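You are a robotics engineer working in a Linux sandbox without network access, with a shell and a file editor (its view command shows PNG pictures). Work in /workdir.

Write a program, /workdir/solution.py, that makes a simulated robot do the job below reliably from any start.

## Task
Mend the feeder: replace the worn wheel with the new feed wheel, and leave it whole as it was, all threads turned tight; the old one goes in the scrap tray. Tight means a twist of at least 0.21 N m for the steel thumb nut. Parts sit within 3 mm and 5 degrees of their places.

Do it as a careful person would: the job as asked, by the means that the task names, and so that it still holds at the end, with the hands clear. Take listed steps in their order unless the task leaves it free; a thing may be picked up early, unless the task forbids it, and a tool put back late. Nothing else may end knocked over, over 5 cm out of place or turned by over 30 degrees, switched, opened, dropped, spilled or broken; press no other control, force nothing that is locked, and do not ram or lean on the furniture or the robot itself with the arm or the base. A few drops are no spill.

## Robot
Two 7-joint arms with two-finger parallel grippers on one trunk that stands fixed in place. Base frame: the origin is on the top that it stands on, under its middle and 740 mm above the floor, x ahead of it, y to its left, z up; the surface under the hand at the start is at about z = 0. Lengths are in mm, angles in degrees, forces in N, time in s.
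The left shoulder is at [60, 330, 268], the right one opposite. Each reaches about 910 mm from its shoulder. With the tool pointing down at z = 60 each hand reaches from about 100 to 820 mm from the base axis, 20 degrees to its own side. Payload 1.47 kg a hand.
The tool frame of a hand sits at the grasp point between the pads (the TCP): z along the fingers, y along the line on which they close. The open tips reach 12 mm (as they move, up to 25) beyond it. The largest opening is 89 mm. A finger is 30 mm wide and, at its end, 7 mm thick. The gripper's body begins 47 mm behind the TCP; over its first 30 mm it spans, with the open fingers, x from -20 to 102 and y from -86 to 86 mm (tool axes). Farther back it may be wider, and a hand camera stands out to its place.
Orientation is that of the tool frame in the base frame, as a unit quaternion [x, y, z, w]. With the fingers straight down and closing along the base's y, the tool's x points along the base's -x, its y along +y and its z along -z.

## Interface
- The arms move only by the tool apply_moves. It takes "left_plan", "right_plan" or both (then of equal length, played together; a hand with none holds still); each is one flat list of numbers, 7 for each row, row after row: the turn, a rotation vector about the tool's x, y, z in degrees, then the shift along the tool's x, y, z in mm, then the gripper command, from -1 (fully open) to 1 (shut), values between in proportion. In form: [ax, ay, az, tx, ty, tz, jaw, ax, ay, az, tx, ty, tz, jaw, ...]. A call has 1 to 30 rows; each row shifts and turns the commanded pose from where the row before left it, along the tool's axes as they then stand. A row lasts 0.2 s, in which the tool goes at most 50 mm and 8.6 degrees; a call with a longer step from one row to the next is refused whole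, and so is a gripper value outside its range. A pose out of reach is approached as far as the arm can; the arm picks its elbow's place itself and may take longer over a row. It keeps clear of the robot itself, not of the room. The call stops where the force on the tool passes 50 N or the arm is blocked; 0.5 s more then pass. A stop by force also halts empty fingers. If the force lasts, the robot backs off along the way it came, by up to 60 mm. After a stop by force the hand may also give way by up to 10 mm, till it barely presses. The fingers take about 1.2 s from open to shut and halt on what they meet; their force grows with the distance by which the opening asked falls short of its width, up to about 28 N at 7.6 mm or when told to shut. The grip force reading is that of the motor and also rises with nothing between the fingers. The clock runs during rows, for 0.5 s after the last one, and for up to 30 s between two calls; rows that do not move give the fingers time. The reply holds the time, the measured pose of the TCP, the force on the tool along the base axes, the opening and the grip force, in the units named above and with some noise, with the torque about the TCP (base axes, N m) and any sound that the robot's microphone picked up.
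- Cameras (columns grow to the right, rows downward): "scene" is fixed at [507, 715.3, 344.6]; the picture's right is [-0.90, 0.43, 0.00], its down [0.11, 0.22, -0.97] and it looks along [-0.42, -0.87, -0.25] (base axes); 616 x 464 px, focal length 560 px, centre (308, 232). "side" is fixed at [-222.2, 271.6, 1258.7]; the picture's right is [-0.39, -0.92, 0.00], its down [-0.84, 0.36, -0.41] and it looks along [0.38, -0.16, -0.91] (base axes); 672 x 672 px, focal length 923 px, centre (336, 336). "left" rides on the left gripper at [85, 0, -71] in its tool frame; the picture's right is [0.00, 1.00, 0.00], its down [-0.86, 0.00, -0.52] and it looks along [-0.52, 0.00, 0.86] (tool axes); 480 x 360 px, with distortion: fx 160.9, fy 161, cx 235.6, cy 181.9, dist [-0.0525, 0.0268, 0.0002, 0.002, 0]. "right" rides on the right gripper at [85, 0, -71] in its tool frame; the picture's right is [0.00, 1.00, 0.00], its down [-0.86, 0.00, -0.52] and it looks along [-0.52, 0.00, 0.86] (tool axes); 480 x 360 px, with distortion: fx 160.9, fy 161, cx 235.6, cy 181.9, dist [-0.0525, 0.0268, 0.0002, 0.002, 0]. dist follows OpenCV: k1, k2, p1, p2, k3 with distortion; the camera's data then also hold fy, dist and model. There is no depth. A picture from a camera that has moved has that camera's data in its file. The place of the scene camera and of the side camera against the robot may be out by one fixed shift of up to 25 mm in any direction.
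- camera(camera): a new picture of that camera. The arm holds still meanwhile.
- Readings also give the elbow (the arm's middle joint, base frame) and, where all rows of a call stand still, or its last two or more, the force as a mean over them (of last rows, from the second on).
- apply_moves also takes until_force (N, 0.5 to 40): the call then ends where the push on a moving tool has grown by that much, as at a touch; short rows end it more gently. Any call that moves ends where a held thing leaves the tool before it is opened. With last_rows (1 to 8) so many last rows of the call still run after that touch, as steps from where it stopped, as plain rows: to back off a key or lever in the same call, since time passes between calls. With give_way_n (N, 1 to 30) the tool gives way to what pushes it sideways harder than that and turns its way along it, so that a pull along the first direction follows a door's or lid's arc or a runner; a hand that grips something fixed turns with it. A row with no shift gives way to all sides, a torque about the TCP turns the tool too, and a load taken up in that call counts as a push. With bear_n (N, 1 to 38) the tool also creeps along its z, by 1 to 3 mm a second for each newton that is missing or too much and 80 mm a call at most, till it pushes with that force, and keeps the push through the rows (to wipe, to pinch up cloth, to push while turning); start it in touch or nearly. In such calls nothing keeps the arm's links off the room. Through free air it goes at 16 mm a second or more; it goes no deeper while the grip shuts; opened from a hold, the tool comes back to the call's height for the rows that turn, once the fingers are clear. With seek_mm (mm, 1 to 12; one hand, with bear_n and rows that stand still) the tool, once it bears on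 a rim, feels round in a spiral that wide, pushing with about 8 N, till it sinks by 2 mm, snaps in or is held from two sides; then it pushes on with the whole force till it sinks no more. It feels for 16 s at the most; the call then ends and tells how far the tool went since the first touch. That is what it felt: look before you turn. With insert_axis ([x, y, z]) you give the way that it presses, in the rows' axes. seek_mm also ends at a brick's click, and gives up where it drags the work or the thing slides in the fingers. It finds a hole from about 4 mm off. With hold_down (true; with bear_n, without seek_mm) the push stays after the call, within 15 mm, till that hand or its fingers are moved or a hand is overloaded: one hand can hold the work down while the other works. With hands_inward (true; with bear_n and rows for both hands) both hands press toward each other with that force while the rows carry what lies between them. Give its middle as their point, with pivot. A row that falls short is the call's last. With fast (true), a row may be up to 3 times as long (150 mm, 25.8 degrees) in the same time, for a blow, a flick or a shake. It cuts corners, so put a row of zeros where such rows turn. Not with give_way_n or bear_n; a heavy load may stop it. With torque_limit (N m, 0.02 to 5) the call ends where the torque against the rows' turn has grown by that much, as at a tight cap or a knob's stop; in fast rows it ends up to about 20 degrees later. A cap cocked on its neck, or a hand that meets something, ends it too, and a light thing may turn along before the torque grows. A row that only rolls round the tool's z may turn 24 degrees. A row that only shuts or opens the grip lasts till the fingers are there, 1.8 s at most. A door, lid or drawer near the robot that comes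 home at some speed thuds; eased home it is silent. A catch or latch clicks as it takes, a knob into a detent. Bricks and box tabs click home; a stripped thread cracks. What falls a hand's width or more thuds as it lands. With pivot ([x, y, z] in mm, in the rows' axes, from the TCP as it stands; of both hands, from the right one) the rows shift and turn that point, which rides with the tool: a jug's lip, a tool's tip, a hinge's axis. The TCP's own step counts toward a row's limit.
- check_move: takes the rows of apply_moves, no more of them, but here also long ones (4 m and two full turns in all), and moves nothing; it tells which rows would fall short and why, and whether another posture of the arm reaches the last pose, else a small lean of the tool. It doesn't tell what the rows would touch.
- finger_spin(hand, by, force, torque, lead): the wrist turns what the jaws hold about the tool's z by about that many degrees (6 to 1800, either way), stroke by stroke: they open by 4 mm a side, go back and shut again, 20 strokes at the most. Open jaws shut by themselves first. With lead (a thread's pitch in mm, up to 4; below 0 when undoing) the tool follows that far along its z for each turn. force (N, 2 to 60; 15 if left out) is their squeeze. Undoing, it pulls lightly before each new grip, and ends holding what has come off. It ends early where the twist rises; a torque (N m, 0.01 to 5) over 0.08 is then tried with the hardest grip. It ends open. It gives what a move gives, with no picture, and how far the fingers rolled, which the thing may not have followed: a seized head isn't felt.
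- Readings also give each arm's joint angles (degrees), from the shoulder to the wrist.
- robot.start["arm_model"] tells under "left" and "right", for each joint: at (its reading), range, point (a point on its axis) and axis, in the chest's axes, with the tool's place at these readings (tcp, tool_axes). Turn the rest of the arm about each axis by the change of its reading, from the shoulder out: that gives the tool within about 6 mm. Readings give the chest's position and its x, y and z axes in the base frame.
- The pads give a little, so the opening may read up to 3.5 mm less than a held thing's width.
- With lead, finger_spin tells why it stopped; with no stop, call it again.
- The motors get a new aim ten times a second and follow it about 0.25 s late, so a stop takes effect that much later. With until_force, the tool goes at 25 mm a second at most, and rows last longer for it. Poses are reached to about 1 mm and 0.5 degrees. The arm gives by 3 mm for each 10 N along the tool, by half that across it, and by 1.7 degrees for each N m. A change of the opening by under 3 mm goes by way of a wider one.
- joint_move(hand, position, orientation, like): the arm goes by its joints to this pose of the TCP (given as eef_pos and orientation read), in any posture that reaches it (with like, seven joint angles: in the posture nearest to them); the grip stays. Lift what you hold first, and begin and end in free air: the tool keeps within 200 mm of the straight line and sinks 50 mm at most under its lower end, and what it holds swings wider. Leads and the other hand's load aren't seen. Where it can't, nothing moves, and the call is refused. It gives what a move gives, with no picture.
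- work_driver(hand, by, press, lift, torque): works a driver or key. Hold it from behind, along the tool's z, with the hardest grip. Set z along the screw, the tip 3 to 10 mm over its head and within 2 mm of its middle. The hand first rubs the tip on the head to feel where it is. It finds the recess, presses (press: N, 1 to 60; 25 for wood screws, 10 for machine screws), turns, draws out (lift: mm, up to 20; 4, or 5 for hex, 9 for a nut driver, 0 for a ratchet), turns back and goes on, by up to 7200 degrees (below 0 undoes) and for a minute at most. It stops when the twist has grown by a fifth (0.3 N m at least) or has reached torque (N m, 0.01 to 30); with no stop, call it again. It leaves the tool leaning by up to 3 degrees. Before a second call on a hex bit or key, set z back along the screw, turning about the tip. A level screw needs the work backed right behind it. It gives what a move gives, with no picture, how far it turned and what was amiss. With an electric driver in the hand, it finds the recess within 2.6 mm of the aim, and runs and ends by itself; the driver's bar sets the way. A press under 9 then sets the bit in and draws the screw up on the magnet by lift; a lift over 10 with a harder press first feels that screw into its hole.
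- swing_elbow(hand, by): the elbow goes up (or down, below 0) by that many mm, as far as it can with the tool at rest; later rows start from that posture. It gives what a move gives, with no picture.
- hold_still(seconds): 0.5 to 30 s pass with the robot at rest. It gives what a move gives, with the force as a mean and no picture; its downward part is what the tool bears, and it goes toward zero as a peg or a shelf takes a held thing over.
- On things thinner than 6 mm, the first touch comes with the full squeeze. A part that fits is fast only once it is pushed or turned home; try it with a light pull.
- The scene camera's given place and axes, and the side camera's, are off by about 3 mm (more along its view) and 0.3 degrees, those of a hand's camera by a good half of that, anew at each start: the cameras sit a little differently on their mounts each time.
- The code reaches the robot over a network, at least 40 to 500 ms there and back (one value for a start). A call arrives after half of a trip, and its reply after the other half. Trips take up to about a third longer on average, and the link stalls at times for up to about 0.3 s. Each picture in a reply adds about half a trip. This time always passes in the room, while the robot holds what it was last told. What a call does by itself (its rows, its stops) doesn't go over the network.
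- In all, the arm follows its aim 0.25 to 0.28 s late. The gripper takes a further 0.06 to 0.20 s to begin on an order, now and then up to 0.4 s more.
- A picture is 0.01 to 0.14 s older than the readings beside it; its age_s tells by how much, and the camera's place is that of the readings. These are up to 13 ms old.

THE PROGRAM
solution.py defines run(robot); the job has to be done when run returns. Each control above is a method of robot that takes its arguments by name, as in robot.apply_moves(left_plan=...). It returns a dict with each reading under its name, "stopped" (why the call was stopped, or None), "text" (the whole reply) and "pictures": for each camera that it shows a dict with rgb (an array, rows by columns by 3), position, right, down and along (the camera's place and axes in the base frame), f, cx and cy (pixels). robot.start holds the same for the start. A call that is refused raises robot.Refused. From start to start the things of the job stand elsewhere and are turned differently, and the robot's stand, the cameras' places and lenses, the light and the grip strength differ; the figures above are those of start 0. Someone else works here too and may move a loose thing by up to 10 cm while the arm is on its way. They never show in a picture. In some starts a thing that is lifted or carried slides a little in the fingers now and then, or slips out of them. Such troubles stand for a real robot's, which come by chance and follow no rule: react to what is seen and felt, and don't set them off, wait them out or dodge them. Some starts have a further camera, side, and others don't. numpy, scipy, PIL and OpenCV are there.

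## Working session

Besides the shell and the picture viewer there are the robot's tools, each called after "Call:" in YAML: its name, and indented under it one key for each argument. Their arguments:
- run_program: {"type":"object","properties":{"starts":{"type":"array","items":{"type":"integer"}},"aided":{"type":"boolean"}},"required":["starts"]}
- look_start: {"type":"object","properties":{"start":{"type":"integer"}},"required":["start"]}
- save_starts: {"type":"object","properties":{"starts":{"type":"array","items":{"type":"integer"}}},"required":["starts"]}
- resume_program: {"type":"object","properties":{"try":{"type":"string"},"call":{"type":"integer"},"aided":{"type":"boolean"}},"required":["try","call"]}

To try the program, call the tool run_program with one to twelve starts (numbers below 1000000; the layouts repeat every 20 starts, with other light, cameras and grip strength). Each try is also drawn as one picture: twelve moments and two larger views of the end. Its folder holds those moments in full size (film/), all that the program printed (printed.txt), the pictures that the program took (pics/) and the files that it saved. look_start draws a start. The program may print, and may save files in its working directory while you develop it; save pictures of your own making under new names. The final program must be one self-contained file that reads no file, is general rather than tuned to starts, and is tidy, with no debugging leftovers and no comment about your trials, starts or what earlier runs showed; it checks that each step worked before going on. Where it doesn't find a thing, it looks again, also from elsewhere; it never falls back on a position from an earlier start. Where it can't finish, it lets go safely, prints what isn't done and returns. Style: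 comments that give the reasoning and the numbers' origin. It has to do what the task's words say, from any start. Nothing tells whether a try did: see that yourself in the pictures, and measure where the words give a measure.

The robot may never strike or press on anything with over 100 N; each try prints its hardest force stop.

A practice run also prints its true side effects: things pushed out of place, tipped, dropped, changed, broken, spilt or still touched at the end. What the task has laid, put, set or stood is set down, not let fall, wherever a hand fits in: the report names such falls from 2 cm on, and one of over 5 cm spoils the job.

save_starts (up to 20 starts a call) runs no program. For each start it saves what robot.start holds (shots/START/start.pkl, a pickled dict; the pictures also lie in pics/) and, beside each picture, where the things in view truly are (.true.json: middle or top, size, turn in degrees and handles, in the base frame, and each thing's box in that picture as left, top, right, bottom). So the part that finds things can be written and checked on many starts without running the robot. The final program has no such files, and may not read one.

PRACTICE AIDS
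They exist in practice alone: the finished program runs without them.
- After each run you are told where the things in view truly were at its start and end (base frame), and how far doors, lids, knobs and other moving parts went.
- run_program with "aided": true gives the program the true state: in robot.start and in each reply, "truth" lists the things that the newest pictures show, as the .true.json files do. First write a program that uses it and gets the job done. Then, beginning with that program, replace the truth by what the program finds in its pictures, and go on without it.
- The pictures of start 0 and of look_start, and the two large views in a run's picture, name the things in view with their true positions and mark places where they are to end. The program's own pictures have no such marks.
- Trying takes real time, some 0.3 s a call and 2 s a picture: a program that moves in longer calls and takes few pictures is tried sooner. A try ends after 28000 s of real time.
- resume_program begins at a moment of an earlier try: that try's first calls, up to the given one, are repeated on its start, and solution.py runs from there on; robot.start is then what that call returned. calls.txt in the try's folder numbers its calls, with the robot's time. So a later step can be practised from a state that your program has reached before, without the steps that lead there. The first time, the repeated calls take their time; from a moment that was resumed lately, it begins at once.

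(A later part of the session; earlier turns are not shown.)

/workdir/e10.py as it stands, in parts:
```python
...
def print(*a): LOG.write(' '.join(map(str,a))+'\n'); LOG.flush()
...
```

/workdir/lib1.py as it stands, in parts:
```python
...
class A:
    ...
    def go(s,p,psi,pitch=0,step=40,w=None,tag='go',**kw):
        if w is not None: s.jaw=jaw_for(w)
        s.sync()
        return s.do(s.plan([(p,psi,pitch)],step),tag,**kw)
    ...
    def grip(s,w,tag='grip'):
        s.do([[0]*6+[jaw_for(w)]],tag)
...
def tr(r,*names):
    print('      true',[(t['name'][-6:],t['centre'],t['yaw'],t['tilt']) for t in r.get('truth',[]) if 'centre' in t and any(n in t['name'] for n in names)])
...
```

```bash
cd /workdir; mkdir -p src; cat > src/a_head.py <<'EOF'
"""Mend the wire feeder: swap the worn wheel for the new feed wheel.

The order is the leaflet's, first backward and then forward: thumb nuts, cover and collar come
off and are parked on the table, the worn wheel goes into the scrap tray, then the new wheel,
the collar, the cover and the nuts go on. The left hand does all of it and sees with its own
camera; the right arm waits at the side.

Lengths are in mm, angles in degrees, forces in N, twists in N m, all in the base frame unless
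said otherwise. The hand's attitude is given by its heading (where its camera side points, seen
from above) and its lean (about the line on which the fingers close; 0 is straight down).
"""
from dataclasses import dataclass

import cv2
import numpy as np
from scipy.ndimage import distance_transform_edt, gaussian_filter1d, map_coordinates
from scipy.optimize import least_squares
from scipy.spatial.transform import Rotation

# The feeder, as measured with the hand camera and by touch. Its own frame has the origin under
# the middle of the cover and x toward the motor.
COVER_SIZE = (98., 180.)
TAB = (3.5, 0.)                      # the cover's handle, a black bar along y
SHAFT = (-23., 0.)                   # the feed wheel's shaft; the corners of its hex point along x
STUDS = ((-31., -72.), (-31., 72.))
FEEDER_BLOCKS = ((-85, 70, 111, 8),  # from x, to x, half width, top: foot plate,
                 (-74, 63, 95, 48),  # deck,
                 (60, 138, 26, 55),  # motor,
                 (-49, 49, 90, 111))  # and all that stands on the deck
HUB_RADIUS = 15.6                    # the wheels' steel hub
BORE_RADIUS = 7.0                    # halfway between the flats and the corners of their hex bore
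TRAY_SIZE = (110., 130.)
TRAY_RIM, TRAY_FLOOR = 28., 4.

TRAVEL_Z = 170.      # a carried part then passes over the cover's handle by 25 mm
OVERVIEW_Z = 320.    # the fingers then pass over the leaflet, which is 265 mm high
WRIST_SWING = 120.   # the wrist's free roll either way from "camera away from the shoulder"

TIGHT = 0.21         # what the task asks of a thumb nut
THREAD_PITCH = 1.    # M6
THREAD_TURNS = 6.5   # from the stud's tip to the cover

# Lowest and highest hue (degrees), saturation and value, once the picture is balanced so that the
# green mat has its usual colour MAT.
MAT = (80., 108., 96.)
COLOURS = {'mat': ((115, .14, .12), (190, 1, 9)),
           'yellow': ((40, .3, .3), (72, 1, 9)),
           'brass': ((32, .3, .1), (66, 1, 9)),
           'orange': ((14, .4, .42), (39, 1, 9)),
           'brown': ((5, .2, .1), (42, 1, .55)),
           'red': ((-20, .35, .15), (12, 1, 9))}


class Mishap(Exception):
    """A step did not work out; it may be tried again."""


@dataclass(eq=False)
class Part:
    name: str
    colour: str
    radius: float        # of the circle round it
    height: float
    width: tuple         # least and most that the gripper reads with it between the pads
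    opening: float       # to which the fingers open round it
    grip_z: float        # the TCP over its underside; the fingertips then stay 2 to 4 mm higher
    seat: tuple          # its place in the feeder's frame: x, y and the height of its underside
    state: str = 'seated'    # or 'loose', 'held', 'scrapped'
    xy: np.ndarray = None    # where it was last seen or left
    yaw: float = 0.
    floor: float = 0.        # the height of its underside there


def wrap(angle, period=360.):
    return (angle + period / 2) % period - period / 2


def turned(xy, angle):
    """Points in the plane, turned about the origin."""
    c, s = np.cos(np.radians(angle)), np.sin(np.radians(angle))
    return np.asarray(xy, float) @ np.array([[c, s], [-s, c]])


def bearing(vector):
    return np.degrees(np.arctan2(vector[1], vector[0]))


def tool_axes(heading, lean=0.):
    return Rotation.from_euler('ZXY', [heading, 180, lean], degrees=True).as_matrix()


def grid(xs, ys):
    return np.stack(np.meshgrid(xs, ys, indexing='ij'), -1)


def at_height(xy, z):
    xy = np.asarray(xy, float)
    return np.concatenate([xy, np.broadcast_to(z, xy.shape[:-1])[..., None]], -1)


EOF
cat > src/b_see.py <<'EOF'
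# ---------------------------------------------------------------------------------------- seeing

class View:
    """A picture of the hand camera, with the means to project points into it."""

    def __init__(self, picture, mount):
        rgb = picture['rgb'].astype(np.float32)
        # The mat fills much of every picture, so it serves as the grey card.
        hue, saturation, _ = cv2.split(cv2.cvtColor(rgb / 255, cv2.COLOR_RGB2HSV))
        mat = (hue > 100) & (hue < 190) & (saturation > .18)
        if mat.mean() > .03:
            rgb *= np.float32(MAT) / np.median(rgb[mat], axis=0)
        self.rgb = rgb / 255
        u, _, vt = np.linalg.svd(np.array([picture[k] for k in ('right', 'down', 'along')], float))
        self.given_axes, self.given_place = u @ vt, np.array(picture['position'], float)
        self.focal = np.array([picture['f'], picture.get('fy', picture['f'])])
        self.centre = np.array([picture['cx'], picture['cy']])
        self.distortion = picture.get('dist', np.zeros(5))
        self.set_mount(mount)

    def set_mount(self, mount):
        """mount: how the camera truly sits against its given pose; a shift and a turn, in its axes."""
        self.place = self.given_place + mount[:3] @ self.given_axes
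        self.axes = Rotation.from_rotvec(mount[3:], degrees=True).as_matrix() @ self.given_axes

    def project(self, points):
        q = (points - self.place) @ self.axes.T
        depth = np.maximum(q[..., 2], 1.)
        x, y = q[..., 0] / depth, q[..., 1] / depth
        r2 = x * x + y * y
        k1, k2, p1, p2, k3 = self.distortion
        gain = 1 + r2 * (k1 + r2 * (k2 + r2 * k3))
        pixels = np.stack([x * gain + 2 * p1 * x * y + p2 * (r2 + 2 * x * x),
                           y * gain + 2 * p2 * x * y + p1 * (r2 + 2 * y * y)], -1)
        pixels = pixels * self.focal + self.centre
        pixels[r2 > 5] = -1000   # beyond the picture's corners the lens model means nothing
        return pixels

    def colours(self, xy, z):
        """The colours seen at a 2-D array of points on the level z; black outside the picture."""
        pixels = self.project(at_height(xy, z)).astype(np.float32)
        return cv2.remap(self.rgb, pixels[..., 0], pixels[..., 1], cv2.INTER_LINEAR)

    def contrast(self, colour):
        """A grey picture in which things of this colour stand out from the mat and from steel."""
        weights = {'yellow': (.5, .5, -1), 'brass': (1, 0, -1), 'orange': (1, -.5, -.5),
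                   'brown': (1, -.5, -.5), 'black': (0, -1, 0)}[colour]
        # The lens blurs light, not grey levels; with this power an edge stays where it is.
        return self.rgb ** 1.4 @ np.float32(weights)


def coloured(rgb, colour):
    hsv = cv2.cvtColor(rgb, cv2.COLOR_RGB2HSV)
    if colour == 'black':
        # Black steel may shine grey, but it is never as green or as bright as the mat.
        value = hsv[..., 2]
        return (value > .005) & (value < .42) & (rgb[..., 1] - rgb[..., 0] < .02 + .08 * value) \
            & (rgb[..., 0] - rgb[..., 2] < .04)
    hsv[..., 0] = (hsv[..., 0] + 60) % 360 - 60
    low, high = COLOURS[colour]
    return np.all((hsv >= low) & (hsv <= high), -1)


def patches(view, colour, z, near, reach, step):
    """The box round each patch of a colour, taken to lie at z: middle, short and long side, the
    short side's bearing, and how much of the box the patch's hull fills."""
    k = np.arange(-reach, reach, step)
    points = grid(near[0] + k, near[1] + k)
    mask = coloured(view.colours(points, z), colour).astype(np.uint8)
    mask = cv2.morphologyEx(mask, cv2.MORPH_OPEN, np.ones((3, 3), np.uint8))
    for contour in cv2.findContours(mask, cv2.RETR_EXTERNAL, cv2.CHAIN_APPROX_SIMPLE)[0]:
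        hull = cv2.convexHull(points[contour[:, 0, 1], contour[:, 0, 0]].astype(np.float32))
        middle, (a, b), angle = cv2.minAreaRect(hull)
        if min(a, b) > 8:
            yield (np.array(middle), min(a, b) + step, max(a, b) + step,
                   angle if a < b else angle + 90, cv2.contourArea(hull) / (a * b))


def ring(radius, count=48):
    angles = np.linspace(0, 2 * np.pi, count, endpoint=False)
    return radius * np.stack([np.cos(angles), np.sin(angles)], -1)


def share(view, colour, middle, radii, z):
    """How much of some circles round a point has this colour."""
    return coloured(view.colours(np.array([middle + ring(r) for r in radii]), z), colour).mean()


# An outline is an array with a row for each of its points: x, y, the outward normal's x and y,
# the thickness of the slab below it, and 1 or -1 as the part's colour lies inside or outside.

def round_outline(radius, thickness, sense=1):
    normals = ring(1.)
    return np.c_[radius * normals, normals, np.tile([thickness, sense], (len(normals), 1))]


def cover_outline():
    a, b = COVER_SIZE[0] / 2, COVER_SIZE[1] / 2
    rows = [(s * a, t, s, 0, 4, 1) for s in (1, -1) for t in np.arange(4 - b, b - 3, 3)]
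    return np.array(rows + [(t, s * b, 0, s, 4, 1) for s in (1, -1) for t in np.arange(4 - a, a - 3, 3)])


def outline_of(part):
    if part.colour == 'yellow':
        return cover_outline()
    if part.colour in ('orange', 'brown'):
        return np.r_[round_outline(part.radius, part.height), round_outline(HUB_RADIUS, 0, -1)]
    # A nut's head stands on a narrower neck, which is hidden from above.
    return round_outline(part.radius, 11 if part.colour == 'black' else part.height)


def pose_axes(pose):
    """A part's pose is the middle of its top face, its yaw, and its tilts about the base's x and y."""
    return (Rotation.from_rotvec([pose[4], pose[5], 0], degrees=True)
            * Rotation.from_euler('z', pose[3], degrees=True)).as_matrix()


def silhouette(view, outline, pose):
    """Where an outline lies in a picture, and the direction there in which the part's colour ends."""
    axes = pose_axes(pose)
    points = pose[:3] + outline[:, :2] @ axes[:, :2].T
    normals = outline[:, 2:4] @ axes[:, :2].T
    # Where the camera sees a side face, the silhouette is that face's lower edge.
    facing = np.sum((view.place - points) * normals, 1) > 0
    points -= (facing * outline[:, 4])[:, None] * axes[:, 2]
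    pixels = view.project(points)
    along = view.project(points + .05 * np.cross(axes[:, 2], normals)) - pixels
    along /= np.maximum(np.linalg.norm(along, axis=1, keepdims=True), 1e-9)
    return pixels, along[:, ::-1] * (-1, 1) * outline[:, 5:6]


def edges_near(contrast, pixels, directions, reach):
    """The steepest fall of a contrast picture within reach (px) of each point, and which are real."""
    offsets = np.arange(-reach - 2, reach + 2.1, .25)
    line = pixels[:, None] + offsets[:, None] * directions[:, None]
    profile = map_coordinates(contrast, [line[..., 1], line[..., 0]], order=1, cval=np.nan)
    fall = -4 * gaussian_filter1d(profile, 3, axis=1, order=1, mode='nearest')
    in_picture = np.isfinite(fall).all(1)
    fall = np.nan_to_num(fall)
    peak = 8 + np.argmax(fall[:, 8:-8], 1)
    a, b, c = (fall[np.arange(len(fall)), peak + i] for i in (-1, 0, 1))
    # A hidden stretch of the outline shows only noise, far weaker than the stretches in view.
    real = in_picture & (b >= np.maximum(a, c)) & (b > max(.008, .2 * np.percentile(b, 80)))
    offset = offsets[peak] + .125 * (a - c) / np.minimum(a - 2 * b + c, -1e-9)
    return pixels + offset[:, None] * directions, real


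def fit_part(views, part, pose, doubt, calibrate=False):
    """Fit a part's outline to its edges in one or more pictures.

    doubt: how far each of the pose's six figures may be off. Returns the pose, the share of the
    outline that was found within half a pixel, and (with calibrate) the camera's mount.
    """
    outline = outline_of(part)
    contrasts = [view.contrast(part.colour) for view in views]
    # Unknown are the pose, how far blur moves all edges outward (px), and perhaps the mount, which
    # the robot's description puts within about 2 mm and 0.2 degrees.
    first = np.r_[pose, np.zeros(7 if calibrate else 1)]
    doubt = np.r_[np.maximum(doubt, 1e-3), .3, [2, 2, 2, .25, .25, .25] * calibrate]

    def predict(x):
        for view in views:
            if calibrate:
                view.set_mount(x[7:])
            yield silhouette(view, outline, x[:6])

    def misses(x):
        return np.concatenate([(np.sum((edge - pixels) * directions, 1) - x[6])[real]
                               for (edge, real), (pixels, directions) in zip(found, predict(x))])

    def cost(x):
        # Edges are good to a quarter pixel; the logarithm keeps false ones from pulling.
        miss = misses(x) / .25
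        return np.r_[.5 * np.sign(miss) * np.sqrt(np.log1p(miss ** 2)), (x - first) / doubt]

    x = first
    for reach in (7, 4, 2, 2) if part.colour == 'yellow' else (4, 3, 2):
        found = [edges_near(c, *where, reach) for c, where in zip(contrasts, predict(x))]
        # A rough start has many points far from their edges, so first let all of them pull.
        if reach > 2:
            x = least_squares(lambda v: np.r_[misses(v), (v - first) / doubt], x, loss='soft_l1',
                              x_scale=doubt).x
        x = least_squares(cost, x, x_scale=doubt).x
    return x[:6], np.sum(np.abs(misses(x)) < .5) / (len(outline) * len(views)), x[7:]


def bore_yaw(view, pose):
    """The bearing of a corner of a wheel's hex bore: on a circle between flats and corners the
    bore shows six times, so the phase of the sixth harmonic gives it."""
    points = np.array([ring(r, 72) for r in (BORE_RADIUS - .4, BORE_RADIUS, BORE_RADIUS + .4)])
    axes = pose_axes(np.r_[pose[:3], 0, pose[4:]])
    points = pose[:3] + points @ axes[:, :2].T
    darkness = -view.colours(points[..., :2], points[..., 2]).mean((0, 2))
    return -np.degrees(np.angle(np.fft.rfft(darkness)[6])) / 6


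def spot_cover(view, cover, floor, near):
    """The cover's pose in a picture that shows all of it, or None."""
    top = floor + cover.height
    for middle, short, long, yaw, fill in patches(view, 'yellow', top, near, 450, 2.):
        if abs(short - COVER_SIZE[0]) < 16 and abs(long - COVER_SIZE[1]) < 20 and fill > .85:
            pose, found, _ = fit_part([view], cover, np.r_[middle, top, yaw, 0, 0], (5, 5, 0, 3, 0, 0))
            # The stud holes, or the nuts over them, tell its one long side from the other.
            plain = [sum(share(view, 'yellow', pose[:2] + turned(stud, pose[3] + flip), (1, 2, 3), top)
                         for stud in STUDS) for flip in (0, 180)]
            if found > .3 and abs(plain[0] - plain[1]) > .4:
                pose[3] = wrap(pose[3] + 180 * np.argmin(plain))
                return pose
    return None


def spot_round(view, part, floor, near, reach):
    """The poses of all round parts of this kind that stand on this level, nearest first."""
    poses = []
    top, size = floor + part.height, 2 * part.radius
    for middle, short, long, _, _ in patches(view, part.colour, top - part.height / 2, near, reach, 1.):
        # Seen aslant, a part looks longer by its height times the slant.
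        slant = np.linalg.norm(middle - view.place[:2]) / (view.place[2] - top)
        if not (.7 * size < short < 1.25 * size and long < 1.25 * size + slant * part.height):
            continue
        pose, found, _ = fit_part([view], part, np.r_[middle, top, 0, 0, 0], (5, 5, 0, 0, 0, 0))
        # The leaflet shows all these parts too, but on white paper.
        clear = part.radius + slant * part.height
        if found > .45 and (floor > 0 or share(view, 'mat', pose[:2], (clear + 6, clear + 12), 0) > .25):
            if part.colour in ('orange', 'brown'):
                pose[3] = bore_yaw(view, pose)
            poses.append(pose)
    return sorted(poses, key=lambda p: np.linalg.norm(p[:2] - near))


def spot_tray(view, near):
    """The tray's middle and the bearing of its short side, and whether all of it is in view."""
    best = None
    for middle, short, long, yaw, _ in patches(view, 'red', TRAY_RIM, near, 500, 2.):
        error = abs(short - TRAY_SIZE[0]) + abs(long - TRAY_SIZE[1])
        if short > 60 and error < 80 and (best is None or error < best[0]):
            best = error, middle, yaw
    return best and (best[1], best[2], best[0] < 16)


EOF
cat > t5.py <<'EOF'
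import pickle,glob,json,time,sys
exec(open('src/a_head.py').read()+open('src/b_see.py').read())
np.set_printoptions(precision=2,suppress=True,linewidth=200)
cover=Part('cover','yellow',103,4,(),0,0,())
wheel=Part('feed wheel','orange',26,18,(),0,0,())
worn=Part('worn wheel','brown',26,18,(),0,0,())
collar=Part('brass collar','brass',11,17,(),0,0,())
nut=Part('steel thumb nut','black',14,16,(),0,0,())
def load(f): return pickle.load(open(f,'rb'))
if __name__=='__main__':
  for d in sorted(glob.glob('runs/012_*')):
    T=load(d+'/T.pkl');c=np.array(T['feeder cover']['centre'][:2]);w=T['feed wheel'];tr=T['scrap tray']
    V={n:View(load(f'{d}/{n}.pkl')['pictures']['left'],np.zeros(6)) for n in ('ov0','ov1','cal0','cal1','cal2','wh0') if glob.glob(f'{d}/{n}.pkl')}
    t=time.time()
    ps=[spot_cover(V[n],cover,84,np.array([250,100.])) for n in('ov0','ov1')]
    print(d,[None if p is None else p[:4]-[*c,88,0] for p in ps],time.time()-t); t=time.time()
    p,fo,m=fit_part([V[n] for n in V if n!='wh0'],cover,ps[0],(5,5,0,2,0,0),True)
    print('  cal',p[:4]-[*c,88,0],fo,m,time.time()-t)
    for n,v in V.items():
        v.set_mount(m); t=time.time()
        r=spot_round(v,wheel,0,np.array([250,100.]),450); q=spot_tray(v,np.array([250,100.]))
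        print('  ',n,[np.r_[p[:2]-w['centre'][:2],wrap(p[3]-w['yaw']-30,60)] for p in r],q and (q[0]-tr['centre'][:2],round(wrap(q[1]-tr['yaw']-90,180)),q[2]),round(time.time()-t,2))
EOF
python3 t5.py
```

```text
runs/012_start22 [array([1.32, 1.8 , 0.  , 0.15]), array([ 1.52, -1.38,  0.  ,  0.2 ])] 0.2932114601135254
  cal [-0.02  0.54  0.    0.03] 0.7719101123595505 [ 1.53  1.94  0.98 -0.09  0.1  -0.15] 0.8435862064361572
   ov0 [array([ 1.6 ,  1.13, -3.84])] (array([7.4, 6.2]), 0, False) 0.29
   ov1 [] None 0.16
   cal0 [array([0.27, 1.37, 0.53])] None 0.32
   cal1 [] None 0.18
   cal2 [] (array([-36.94,  16.36]), 66, False) 0.14
   wh0 [array([0.28, 0.27, 1.16])] (array([3.44, 1.92]), 0, True) 0.22
runs/012_start23 [None, array([-0.89,  0.45, -0.  , -0.05])] 0.10482406616210938Traceback (most recent call last):
  File "/workdir/t5.py", line 17, in <module>
    p,fo,m=fit_part([V[n] for n in V if n!='wh0'],cover,ps[0],(5,5,0,2,0,0),True)
           ~~~~~~~~^^^^^^^^^^^^^^^^^^^^^^^^^^^^^^^^^^^^^^^^^^^^^^^^^^^^^^^^^^^^^^
  File "<string>", line 278, in fit_part
  File "<string>", line 264, in predict
  File "<string>", line 123, in set_mount
ValueError: matmul: Input operand 1 has a mismatch in its core dimension 0, with gufunc signature (n?,k),(k,m?)->(n?,m?) (size 3 is different from 1)
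```

```bash
cd /workdir; sed -i 's/cover,ps\[0\],/cover,ps[0] if ps[0] is not None else ps[1],/' t5.py; python3 t5.py; cat > t6.py <<'EOF'
from t5 import *
v=View(load('runs/012_start23/ov0.pkl')['pictures']['left'],np.zeros(6))
for p in patches(v,'yellow',88,np.array([250,100.]),450,2.):
    if p[1]>60:
        print(p); pose,fo,_=fit_part([v],cover,np.r_[p[0],88,p[3],0,0],(5,5,0,3,0,0)); print(pose,fo)
        print([[share(v,'yellow',pose[:2]+turned(s,pose[3]+f),(1,2,3),88) for s in STUDS] for f in (0,180)])
EOF
python3 t6.py
```

```text
runs/012_start22 [array([1.32, 1.8 , 0.  , 0.15]), array([ 1.52, -1.38,  0.  ,  0.2 ])] 0.24535846710205078
  cal [-0.02  0.54  0.    0.03] 0.7719101123595505 [ 1.53  1.94  0.98 -0.09  0.1  -0.15] 1.032365083694458
   ov0 [array([ 1.6 ,  1.13, -3.84])] (array([7.4, 6.2]), 0, False) 0.35
   ov1 [] None 0.18
   cal0 [array([0.27, 1.37, 0.53])] None 0.29
   cal1 [] None 0.18
   cal2 [] (array([-36.94,  16.36]), 66, False) 0.18
   wh0 [array([0.28, 0.27, 1.16])] (array([3.44, 1.92]), 0, True) 0.29
runs/012_start23 [None, array([-0.89,  0.45, -0.  , -0.05])] 0.1389143466949463
  cal [ 0.12  0.38 -0.   -0.03] 0.7943820224719101 [-3.16  0.77 -0.8  -0.05 -0.26 -0.19] 0.9038410186767578
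   ov0 [array([  1.36,   1.17, -20.07])] (array([2.37, 8.16]), 0, False) 0.25
   ov1 [] None 0.14
   cal0 [] None 0.22
   cal1 [] None 0.14
   cal2 [array([ 0.11,  1.64, -5.87])] (array([-1.99, 18.82]), 0, False) 0.21
   wh0 [array([ 0.51, -0.1 ,  2.44])] (array([-0.86,  4.63]), -1, True) 0.21
runs/012_start26 [array([-0.02,  1.06,  0.  , -0.04]), array([-0.35, -0.35, -0.  , -0.14])] 0.22688746452331543
  cal [-0.44  0.32  0.    0.09] 0.8033707865168539 [-0.85 -1.05  0.36  0.23 -0.2   0.02] 0.5015716552734375
   ov0 [array([0.7 , 0.18, 6.93])] (array([5.3 , 6.24]), 0, False) 0.22
   ov1 [array([-0.18, -0.58,  5.12])] None 0.26
   cal0 [] None 0.15
   cal1 [] None 0.14
   cal2 [array([ 0.2 , -0.26,  7.11])] (array([ 3.99, 13.64]), 1, False) 0.22
runs/012_start29 [array([0.72, 0.42, 0.  , 0.24]), array([-0.15, -0.19,  0.  ,  0.19])] 0.1469426155090332
  cal [ 0.58  0.23  0.   -0.12] 0.8101123595505618 [-0.75 -0.65  3.05  0.06  0.13 -0.2 ] 0.6331832408905029
   ov0 [array([ 1.17,  0.51, -2.45])] (array([4., 3.]), 0, False) 0.23
   ov1 [array([ 0.59,  0.16, -1.25])] None 0.18
   cal0 [] None 0.14
   cal1 [] None 0.38
   cal2 [] (array([14., 15.]), -7, False) 0.14
   wh0 [array([ 1.05,  0.7 , -0.82])] (array([5., 5.]), 0, False) 0.21
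runs/012_start33 [array([-1.23,  2.25,  0.  , -0.17]), array([ 1.29, -0.39,  0.  , -0.26])] 0.16413664817810059
  cal [ 0.06 -0.46  0.   -0.04] 0.7730337078651686 [ 1.48 -0.11  0.94 -0.14 -0.09  0.2 ] 0.6034026145935059
   ov0 [array([  2.36,   0.33, -15.36])] (array([7.82, 6.45]), 1, False) 0.21
   ov1 [array([ 0.96, -0.95,  4.17])] None 0.19
   cal0 [] None 0.13
   cal1 [] None 0.14
   cal2 [array([ 0.87, -0.66, -1.23])] None 0.27
runs/012_start37 [array([-1.09,  0.5 , -0.  , -0.16]), array([ 0.41, -0.08, -0.  , -0.04])] 0.1632390022277832
  cal [-0.08 -0.6  -0.    0.24] 0.8 [ 1.05  0.17 -0.56 -0.17 -0.09  0.28] 0.47446489334106445
   ov0 [array([ 1.31, -0.95, -9.63])] (array([7.05, 3.09]), 0, False) 0.2
   ov1 [array([-0.36, -1.95,  3.18])] None 0.18
   cal0 [] None 0.14
   cal1 [array([ 1.55, -1.54,  2.22])] (array([ 7.63, 14.96]), 0, False) 0.22
   cal2 [array([ 0.33, -1.27, -2.65])] (array([-7.42, 40.05]), 16, False) 0.25
   wh0 [array([ 0.15, -0.75, -0.44])] (array([3.59, 4.57]), 0, True) 0.2
(array([152., 129.]), 118.0, 188.0, 180.0, 0.942806822395254)
[143.2  129.23  88.   180.09   0.    -0.  ] 0.848314606741573
[[np.float64(1.0), np.float64(1.0)], [np.float64(0.0), np.float64(0.0)]]
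```

```bash
cd /workdir; python3 - <<'EOF'
s=open('src/b_see.py').read()
s=s.replace("""        if abs(short - COVER_SIZE[0]) < 16 and abs(long - COVER_SIZE[1]) < 20 and fill > .85:""",
"""        # The steel deck mirrors the cover and may add to the patch.
        if -16 < short - COVER_SIZE[0] < 36 and -16 < long - COVER_SIZE[1] < 36 and fill > .8:""")
s=s.replace("""        error = abs(short - TRAY_SIZE[0]) + abs(long - TRAY_SIZE[1])""","""        # The near walls add some 5 mm to the rim's size.
        error = abs(short - 5 - TRAY_SIZE[0]) + abs(long - 5 - TRAY_SIZE[1])""").replace("best[0] < 16","best[0] < 18")
open('src/b_see.py','w').write(s)
EOF
cat > t6.py <<'EOF'
from t5 import *
def draw(v,part,pose,name,ims,half=40):
    px,m=silhouette(v,outline_of(part),pose); c=v.project(pose[:3]).astype(int)
    x0,y0=np.maximum(c-half,0); k=320/(2*half)
    im=cv2.resize(np.clip(v.rgb[y0:y0+2*half,x0:x0+2*half,::-1]**.7*255,0,255).astype(np.uint8),(320,320),interpolation=cv2.INTER_CUBIC)
    for p in px: cv2.circle(im,tuple(((p-[x0,y0]+.5)*k).astype(int).tolist()),1,(255,0,255),-1)
    cv2.putText(im,name,(2,12),0,.4,(255,255,255)); ims.append(im)
def sheet(ims,cols=5,out='v/a.png'):
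    while len(ims)%cols: ims.append(0*ims[0])
    cv2.imwrite(out,np.vstack([np.hstack(ims[i:i+cols]) for i in range(0,len(ims),cols)]))
if __name__=='__main__':
  ims=[]
  for n,part in (('w_h170',wheel),('w_h50',wheel),('c_h170',collar),('c_h50',collar),('n_h170',nut),('n_h50',nut)):
    r=load(f'runs/013_start12/{n}.pkl'); v=View(r['pictures']['left'],np.zeros(6)); p=r['pose'][0]
    ps=spot_round(v,part,0,p[:2],150)
    print(n,[(q[:4],round(fit_part([v],part,q,(5,5,0,0,0,0))[1],2)) for q in ps],[(t['centre'],t['yaw']) for t in r['truth'] if t['name']==part.name and 'centre' in t])
    if ps: draw(v,part,ps[0],n,ims,32 if part is wheel else 20)
  for n,part,dz in (('013_start12/wa',wheel,7),('013_start12/wb0',wheel,7),('013_start12/wb3',wheel,7),('013_start12/wb5',wheel,7),('007_start12/b2',worn,7),('013_start12/va',cover,29),('013_start12/vb0',cover,29),('013_start12/vb2',cover,29),('013_start12/ve',cover,0)):
    r=load(f'runs/{n}.pkl'); v=View(r['pictures']['left'],np.zeros(6)); p,R,w=r['pose']
    psi=np.degrees(np.arctan2(R[0,1],-R[1,1]))
    g=np.r_[p-[0,0,dz],0,0,0]
    if part is cover: g[0]-=3.5
    if dz==0: g[2]=88
    q,fo,_=fit_part([v],part,g,(3,3,2,3*(part is cover),3,3))
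    print(n,q-g,round(fo,2),wrap(bore_yaw(v,q)-psi,60).round(1),[(t['centre']-p,t['yaw']-round(psi,1),t['tilt']) for t in r['truth'] if t['name'].endswith(part.name) and 'centre' in t])
    draw(v,part,q,n,ims,48 if part is not cover else 160)
  sheet(ims)
EOF
python3 t6.py
```

```text
w_h170 [(array([236.53, -20.08,  18.  ,  -9.63]), np.float64(0.69))] [([236.0, -18.0, 9.0], 19.0)]
w_h50 [(array([236.04, -20.26,  18.  ,  -9.78]), np.float64(0.52))] [([236.0, -18.0, 9.0], 19.0)]
c_h170 [(array([378.32, 419.1 ,  17.  ,  -0.  ]), np.float64(0.48))] [([381.0, 419.0, 9.0], 0.0), ([273.0, 180.0, 75.0], -90.0)]
c_h50 [] [([381.0, 419.0, 9.0], 0.0), ([273.0, 180.0, 75.0], -90.0)]
n_h170 [(array([321.58, 490.42,  16.  ,   0.  ]), np.float64(0.9)), (array([322.31, 420.67,  16.  ,   0.  ]), np.float64(0.94))] [([320.0, 490.0, 8.0], -68.0), ([320.0, 420.0, 8.0], -7.0)]
n_h50 [(array([321.98, 490.13,  16.  ,   0.  ]), np.float64(0.56)), (array([322.33, 420.41,  16.  ,  -0.  ]), np.float64(0.54))] [([320.0, 490.0, 8.0], -68.0), ([320.0, 420.0, 8.0], -7.0)]
013_start12/wa [ 2.23 -0.52  1.6  -0.    0.13  0.69] 0.85 1.9 [(array([ -0.4,  -0.3, -16. ]), np.float64(89.2), 0)]
013_start12/wb0 [ 2.44  0.    1.36  0.   -0.15  0.14] 0.8 1.9 [(array([  0. ,   0.6, -15.7]), np.float64(89.7), 0)]
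013_start12/wb3 [ 2.23 -0.25  1.65 -0.   -0.49  0.52] 0.86 1.7 [(array([ -0.7,   0. , -15.4]), np.float64(90.0), 0)]
013_start12/wb5 [ 2.41 -0.39  1.74  0.    0.55  0.83] 0.82 1.9 [(array([ -0.2,  -0.4, -15.3]), np.float64(89.3), 1)]
007_start12/b2 [-3.71  0.02  1.38 -0.   -0.84 -0.37] 0.74 0.4 [(array([ -0.1,  -0.1, -16. ]), np.float64(-269.7), 0)]
013_start12/va [-0.21 -2.63  1.12  0.01 -0.37  0.29] 0.79 8.7 [(array([ -2.8,  -0.4, -19.6]), np.float64(0.0), 0)]
013_start12/vb0 [-0.14 -2.5   1.16 -0.01 -0.35  0.22] 0.79 9.0 [(array([ -3. ,  -0.3, -19.3]), np.float64(0.0), 0)]
013_start12/vb2 [-0.47 -3.2   2.02 -0.09 -3.36  0.68] 0.78 -5.8 [(array([ -3. ,  -0.2, -18. ]), np.float64(0.20000000000000284), 3)]
013_start12/ve [ 0.32 -3.88  0.72  0.03 -0.13  1.24] 0.8 19.4 [(array([ -2.2,  -1.2, -67.1]), np.float64(0.0), 1)]
```

View /workdir/v/a.png

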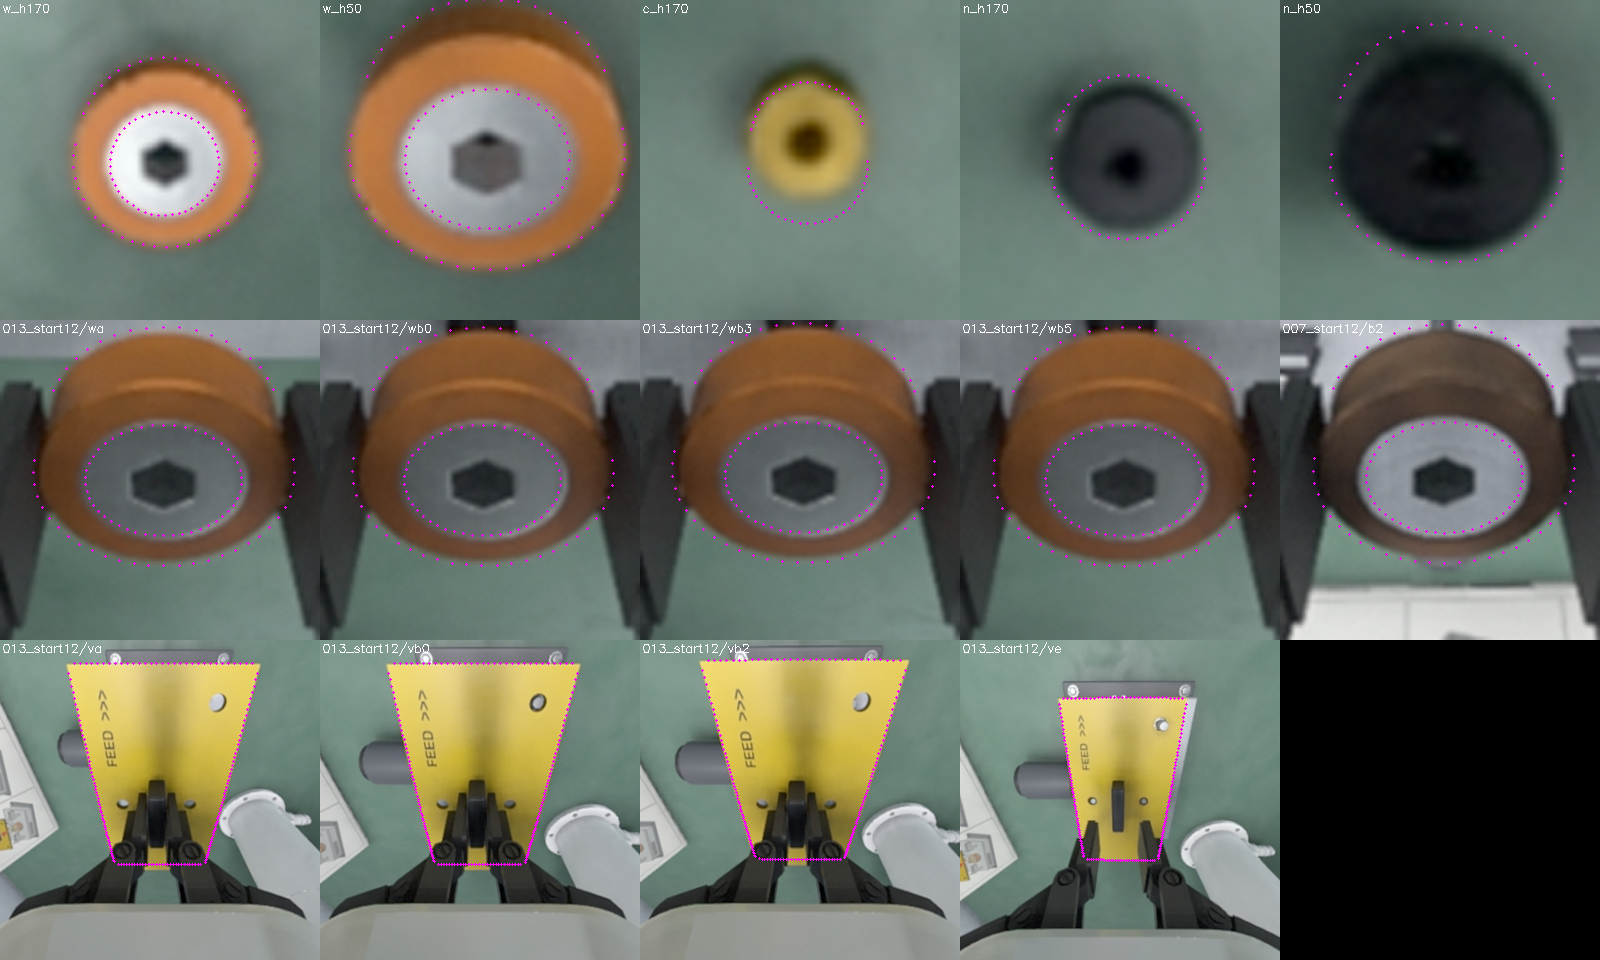

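```bash
cd /workdir; python3 - <<'EOF'
s=open('src/b_see.py').read()
s=s.replace("""        weights = {'yellow': (.5, .5, -1), 'brass': (1, 0, -1), 'orange': (1, -.5, -.5),
                   'brown': (1, -.5, -.5), 'black': (0, -1, 0)}[colour]
""","""        if colour == 'brass':
            # Its top is often far brighter than its side, so brightness is divided out.
            return (self.rgb[..., 0] - self.rgb[..., 2]) / (self.rgb.sum(-1) + .1)
        weights = {'yellow': (.5, .5, -1), 'orange': (1, -.5, -.5), 'brown': (1, -.5, -.5),
                   'black': (0, -1, 0)}[colour]
""")
s=s.replace("round_outline(part.radius, part.height), round","round_outline(part.radius - .5, part.height), round")
s=s.replace("return round_outline(part.radius, 11 if","return round_outline(part.radius - .4, 10 if")
s=s.replace("found > .45","found > .3")
s=s.replace("""    darkness = -view.colours(points[..., :2], points[..., 2]).mean((0, 2))
""","""    grey = view.colours(points[..., :2], points[..., 2]).mean((0, 2))
    darkness = -np.minimum(grey, np.percentile(grey, 70))   # without the glints on the bore's edge
""")
open('src/b_see.py','w').write(s)
s=open('src/a_head.py').read()
s=s.replace("HUB_RADIUS = 15.6","HUB_RADIUS = 16.3")
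open('src/a_head.py','w').write(s)
EOF
python3 t6.py | cut -c1-170
cat > src/c_arm.py <<'EOF'
# ---------------------------------------------------------------------------------------- moving

def fingertip(opening):
    """How far the tips reach beyond the TCP; the fingers swing on links, so it varies."""
    return np.interp(opening, (0, 22, 40, 52, 60, 70, 89), (24.3, 25.4, 24.3, 22.7, 21.2, 18.8, 12.4))


def hand_points(opening):
    """Points on the skin of the hand, in the tool's frame: fingers, links, camera and wrist."""
    tip = fingertip(opening)
    finger = ((0, tip), (8, tip), (12, 0), (22, -22), (42, -47), (42, -77))
    points = [(x, side * (opening / 2 + out), z) for side in (-1, 1) for x in (-15, 0, 15) for out, z in finger]
    points += [(x, y, -47) for x in (40, 60, 80, 102) for y in (-22, 0, 22)]
    return np.r_[points, at_height(ring(50, 12), -77), at_height(ring(55, 12), -160)]


class Arm:
    def __init__(self, robot, side):
        self.robot, self.side = robot, side
        self.sign = 1 if side == 'left' else -1
        self.shoulder = np.array([60., 330. * self.sign])
        self.reading = robot.start
        self.jaw = -1.
        self.load = None   # the part that is being carried

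    def read(self, name):
        return np.array(self.reading[f'{self.side}_{name}'], float)

    @property
    def place(self):
        return self.read('eef_pos')

    @property
    def axes(self):
        return Rotation.from_quat(self.read('orientation')).as_matrix()

    @property
    def heading(self):
        return bearing(self.axes[:2, 1]) + 90

    @property
    def lean(self):
        fingers = self.axes[:, 2]
        return np.degrees(np.arctan2(turned(fingers[:2], -self.heading)[0], -fingers[2]))

    def outward(self, xy):
        """The heading at which the wrist is in the middle of its range."""
        return bearing(xy[:2] - self.shoulder)

    def twist(self, xy, heading):
        return wrap(heading - self.outward(xy))

    def holds(self, part):
        return part.width[0] <= self.read('gripper_width') <= part.width[1]

    def rows(self, places, heading, lean, step, turn=8.):
        """Rows along a chain of places from the measured pose, ending in this attitude. The wrist's
        twist changes evenly on the way, so it never passes the end of its range."""
        chain = np.vstack([self.place, places])
        run = np.r_[0, np.cumsum(np.linalg.norm(np.diff(chain, axis=0), axis=1) + 1e-6)]
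        twists = self.twist(chain[0], self.heading), self.twist(chain[-1], heading)
        count = int(np.ceil(run[-1] / step))
        while True:
            rows, place, axes = [], self.place, self.axes
            for t in np.arange(1, count + 1) / count:
                to = np.array([np.interp(t * run[-1], run, chain[:, i]) for i in range(3)])
                to_axes = tool_axes(self.outward(to) + np.interp(t, (0, 1), twists),
                                    np.interp(t, (0, 1), (self.lean, lean)))
                rows.append([*Rotation.from_matrix(axes.T @ to_axes).as_rotvec(degrees=True),
                             *(axes.T @ (to - place)), self.jaw])
                place, axes = to, to_axes
            if np.linalg.norm(np.array(rows)[:, :3], axis=1).max() <= turn:
                return rows
            count += 1

    def play(self, rows, **guard):
        """Run rows; returns why they were stopped, or None."""
        for first in range(0, len(rows), 30):
            plan = [float(v) for row in rows[first:first + 30] for v in row]
            self.reading = self.robot.apply_moves(**{f'{self.side}_plan': plan}, **guard)
            if self.load and not self.holds(self.load):
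                raise Mishap(f'the {self.load.name} slipped out of the fingers')
            if self.reading['stopped']:
                break
        return self.reading['stopped']

    def move(self, places, heading=None, lean=None):
        """Go through free air along a chain of places."""
        places = np.reshape(places, (-1, 3))
        heading = self.heading if heading is None else heading
        lean = self.lean if lean is None else lean
        stopped = self.play(self.rows(places, heading, lean, 25. if self.load else 40.))
        # A move that falls short is not reported as stopped, so the place is checked too.
        if stopped or np.linalg.norm(self.place - places[-1]) > 10:
            raise Mishap(f'the arm did not get to {np.round(places[-1])}: {stopped or "it fell short"}')

    def settle(self, place, heading, lean=0.):
        """Go to a pose and work off the millimetre or two that friction in the joints leaves."""
        self.move(place, heading, lean)
        for _ in range(5):
            error = place - self.place
            if np.linalg.norm(error[:2]) < .35 and abs(error[2]) < .7:
                break
            self.move(self.place + .7 * error, heading, lean)

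    def feel(self, z, force, step=2.):
        """Go straight up or down to z, or till the hand meets something; returns whether it did.

        The arm stops a quarter second late, which at 10 mm/s adds some 8 N. Friction in the joints
        may feel like a touch, so a touch counts only when a second try gets no farther.
        """
        for _ in range(8):
            before = self.place[2]
            count = max(1, int(np.ceil(abs(z - before) / step)))
            shift = self.axes.T @ (0, 0, (z - before) / count)
            if not self.play([[0, 0, 0, *shift, self.jaw]] * count, until_force=force):
                return False
            if abs(self.place[2] - before) < 1.:
                break
            step = 1.
        return True

    def seek(self, width):
        """Let the arm feel round in a spiral till the held part sinks onto its pin."""
        self.play([[0] * 6 + [self.jaw]] * 3, bear_n=6, seek_mm=width)

    def set_opening(self, opening):
        self.jaw = 1 - 2 * opening / 89

    def jaws(self, opening):
        """Move the fingers alone, and wait for them; 0 is the hardest grip."""
        self.load = None
        self.set_opening(opening)
        self.play([[0] * 6 + [self.jaw]])

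    def roll(self, angle, step=24., sink=0.):
        """Rows that turn the tool about its own axis, clockwise from above, and sink as they go."""
        count = int(np.ceil(abs(angle) / step))
        return [[0, 0, angle / count, 0, 0, sink / count, self.jaw]] * count

    def clear_of_robot(self, xy, at_most=np.inf):
        """The nearest place at which hand and load stay clear of the arm's column and of the mast."""
        for post in (self.shoulder, np.zeros(2)):
            away = xy - post
            xy = post + away * max(1., min(185., at_most) / np.linalg.norm(away))
        return xy

    def route(self, place):
        """Up to the travelling height, across, and down to a place."""
        start = self.place
        z = max(TRAVEL_Z, start[2], place[2])
        line = np.linspace(start[:2], place[:2], 9)
        return np.r_[at_height([start[:2], *map(self.clear_of_robot, line[1:-1]), place[:2]], z), [place]] \
            if np.linalg.norm(line[-1] - line[0]) > 90 else np.array([[*start[:2], z], [*place[:2], z], place])

    def rise(self):
        """Draw the hand back along its fingers to the travelling height."""
        fingers, missing = self.axes[:, 2], TRAVEL_Z - self.place[2]
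        if missing > 5:
            self.move(self.place + fingers * missing / fingers[2])

    def travel(self, place, heading, lean=0.):
        self.rise()
        route = self.route(np.asarray(place, float))
        self.move(route[:-1], heading, lean)
        if route[-2, 2] > route[-1, 2] + 1:
            self.move(route[-1], heading, lean)

    def reaches(self, places, heading, lean):
        """Whether the arm can travel to the first of these places and go on along the others."""
        route = np.r_[self.route(places[0]), places[1:]]
        saved = self.reading
        rows = self.rows(route[:-len(places)], heading, lean, 60., 20.)
        # The rows of the last stretch begin where the first stretch ends.
        axes, place = tool_axes(heading, lean), route[-len(places) - 1]
        for to in places:
            rows.append([0, 0, 0, *(axes.T @ (to - place)), self.jaw])
            place = to
        if len(rows) > 30:
            return False
        reply = self.robot.check_move(**{f'{self.side}_plan': [float(v) for row in rows for v in row]})
        return 'fall short' not in reply['text']

    def unfold(self, place, heading):
        """Go by the joints to a pose high up, with the elbow up and the wrist unwound: from this
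        posture the arm reaches the whole table, which it doesn't from every posture."""
        # A joint move may sink by 50 mm, so it begins and ends well over the leaflet.
        self.move([*self.place[:2], max(self.place[2], place[2])])
        like = [-self.sign * self.outward(place), -30, 0, 130, 0, 80, self.sign * self.twist(place, heading)]
        self.reading = self.robot.joint_move(
            hand=self.side, position=[float(v) for v in place], like=[float(v) for v in like],
            orientation=Rotation.from_matrix(tool_axes(heading)).as_quat().tolist())


EOF
```

```text
w_h170 [(array([236.47, -20.28,  18.  ,  -8.85]), np.float64(0.81))] [([236.0, -18.0, 9.0], 19.0)]
w_h50 [(array([235.81, -19.86,  18.  ,  -9.6 ]), np.float64(0.67))] [([236.0, -18.0, 9.0], 19.0)]
c_h170 [(array([382.23, 419.  ,  17.  ,   0.  ]), np.float64(0.92))] [([381.0, 419.0, 9.0], 0.0), ([273.0, 180.0, 75.0], -90.0)]
c_h50 [(array([382.86, 418.82,  17.  ,  -0.  ]), np.float64(0.81))] [([381.0, 419.0, 9.0], 0.0), ([273.0, 180.0, 75.0], -90.0)]
n_h170 [(array([321.75, 490.44,  16.  ,  -0.  ]), np.float64(0.92)), (array([322.49, 420.77,  16.  ,   0.  ]), np.float64(0.94))] [([320.0, 490.0, 8.0], -68.0), ([320.0, 
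n_h50 [(array([321.39, 490.11,  16.  ,   0.  ]), np.float64(0.79)), (array([322.02, 420.15,  16.  ,   0.  ]), np.float64(0.77))] [([320.0, 490.0, 8.0], -68.0), ([320.0, 4
013_start12/wa [ 2.15 -0.5   1.63  0.    0.07  0.06] 0.93 0.2 [(array([ -0.4,  -0.3, -16. ]), np.float64(89.2), 0)]
013_start12/wb0 [ 2.47 -0.2   1.49  0.    0.11 -0.47] 0.92 -0.3 [(array([  0. ,   0.6, -15.7]), np.float64(89.7), 0)]
013_start12/wb3 [ 2.15 -0.28  1.65 -0.   -0.39 -0.05] 0.91 -0.1 [(array([ -0.7,   0. , -15.4]), np.float64(90.0), 0)]
013_start12/wb5 [ 2.33 -0.29  1.74  0.    0.27  0.3 ] 0.91 0.1 [(array([ -0.2,  -0.4, -15.3]), np.float64(89.3), 1)]
007_start12/b2 [-3.59 -0.11  1.35 -0.   -0.55  0.18] 0.88 0.5 [(array([ -0.1,  -0.1, -16. ]), np.float64(-269.7), 0)]
013_start12/va [-0.21 -2.63  1.12  0.01 -0.37  0.29] 0.79 1.4 [(array([ -2.8,  -0.4, -19.6]), np.float64(0.0), 0)]
013_start12/vb0 [-0.14 -2.5   1.16 -0.01 -0.35  0.22] 0.79 1.6 [(array([ -3. ,  -0.3, -19.3]), np.float64(0.0), 0)]
013_start12/vb2 [-0.47 -3.2   2.02 -0.09 -3.36  0.68] 0.78 1.3 [(array([ -3. ,  -0.2, -18. ]), np.float64(0.20000000000000284), 3)]
013_start12/ve [ 0.32 -3.88  0.72  0.03 -0.13  1.24] 0.8 8.5 [(array([ -2.2,  -1.2, -67.1]), np.float64(0.0), 1)]
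```

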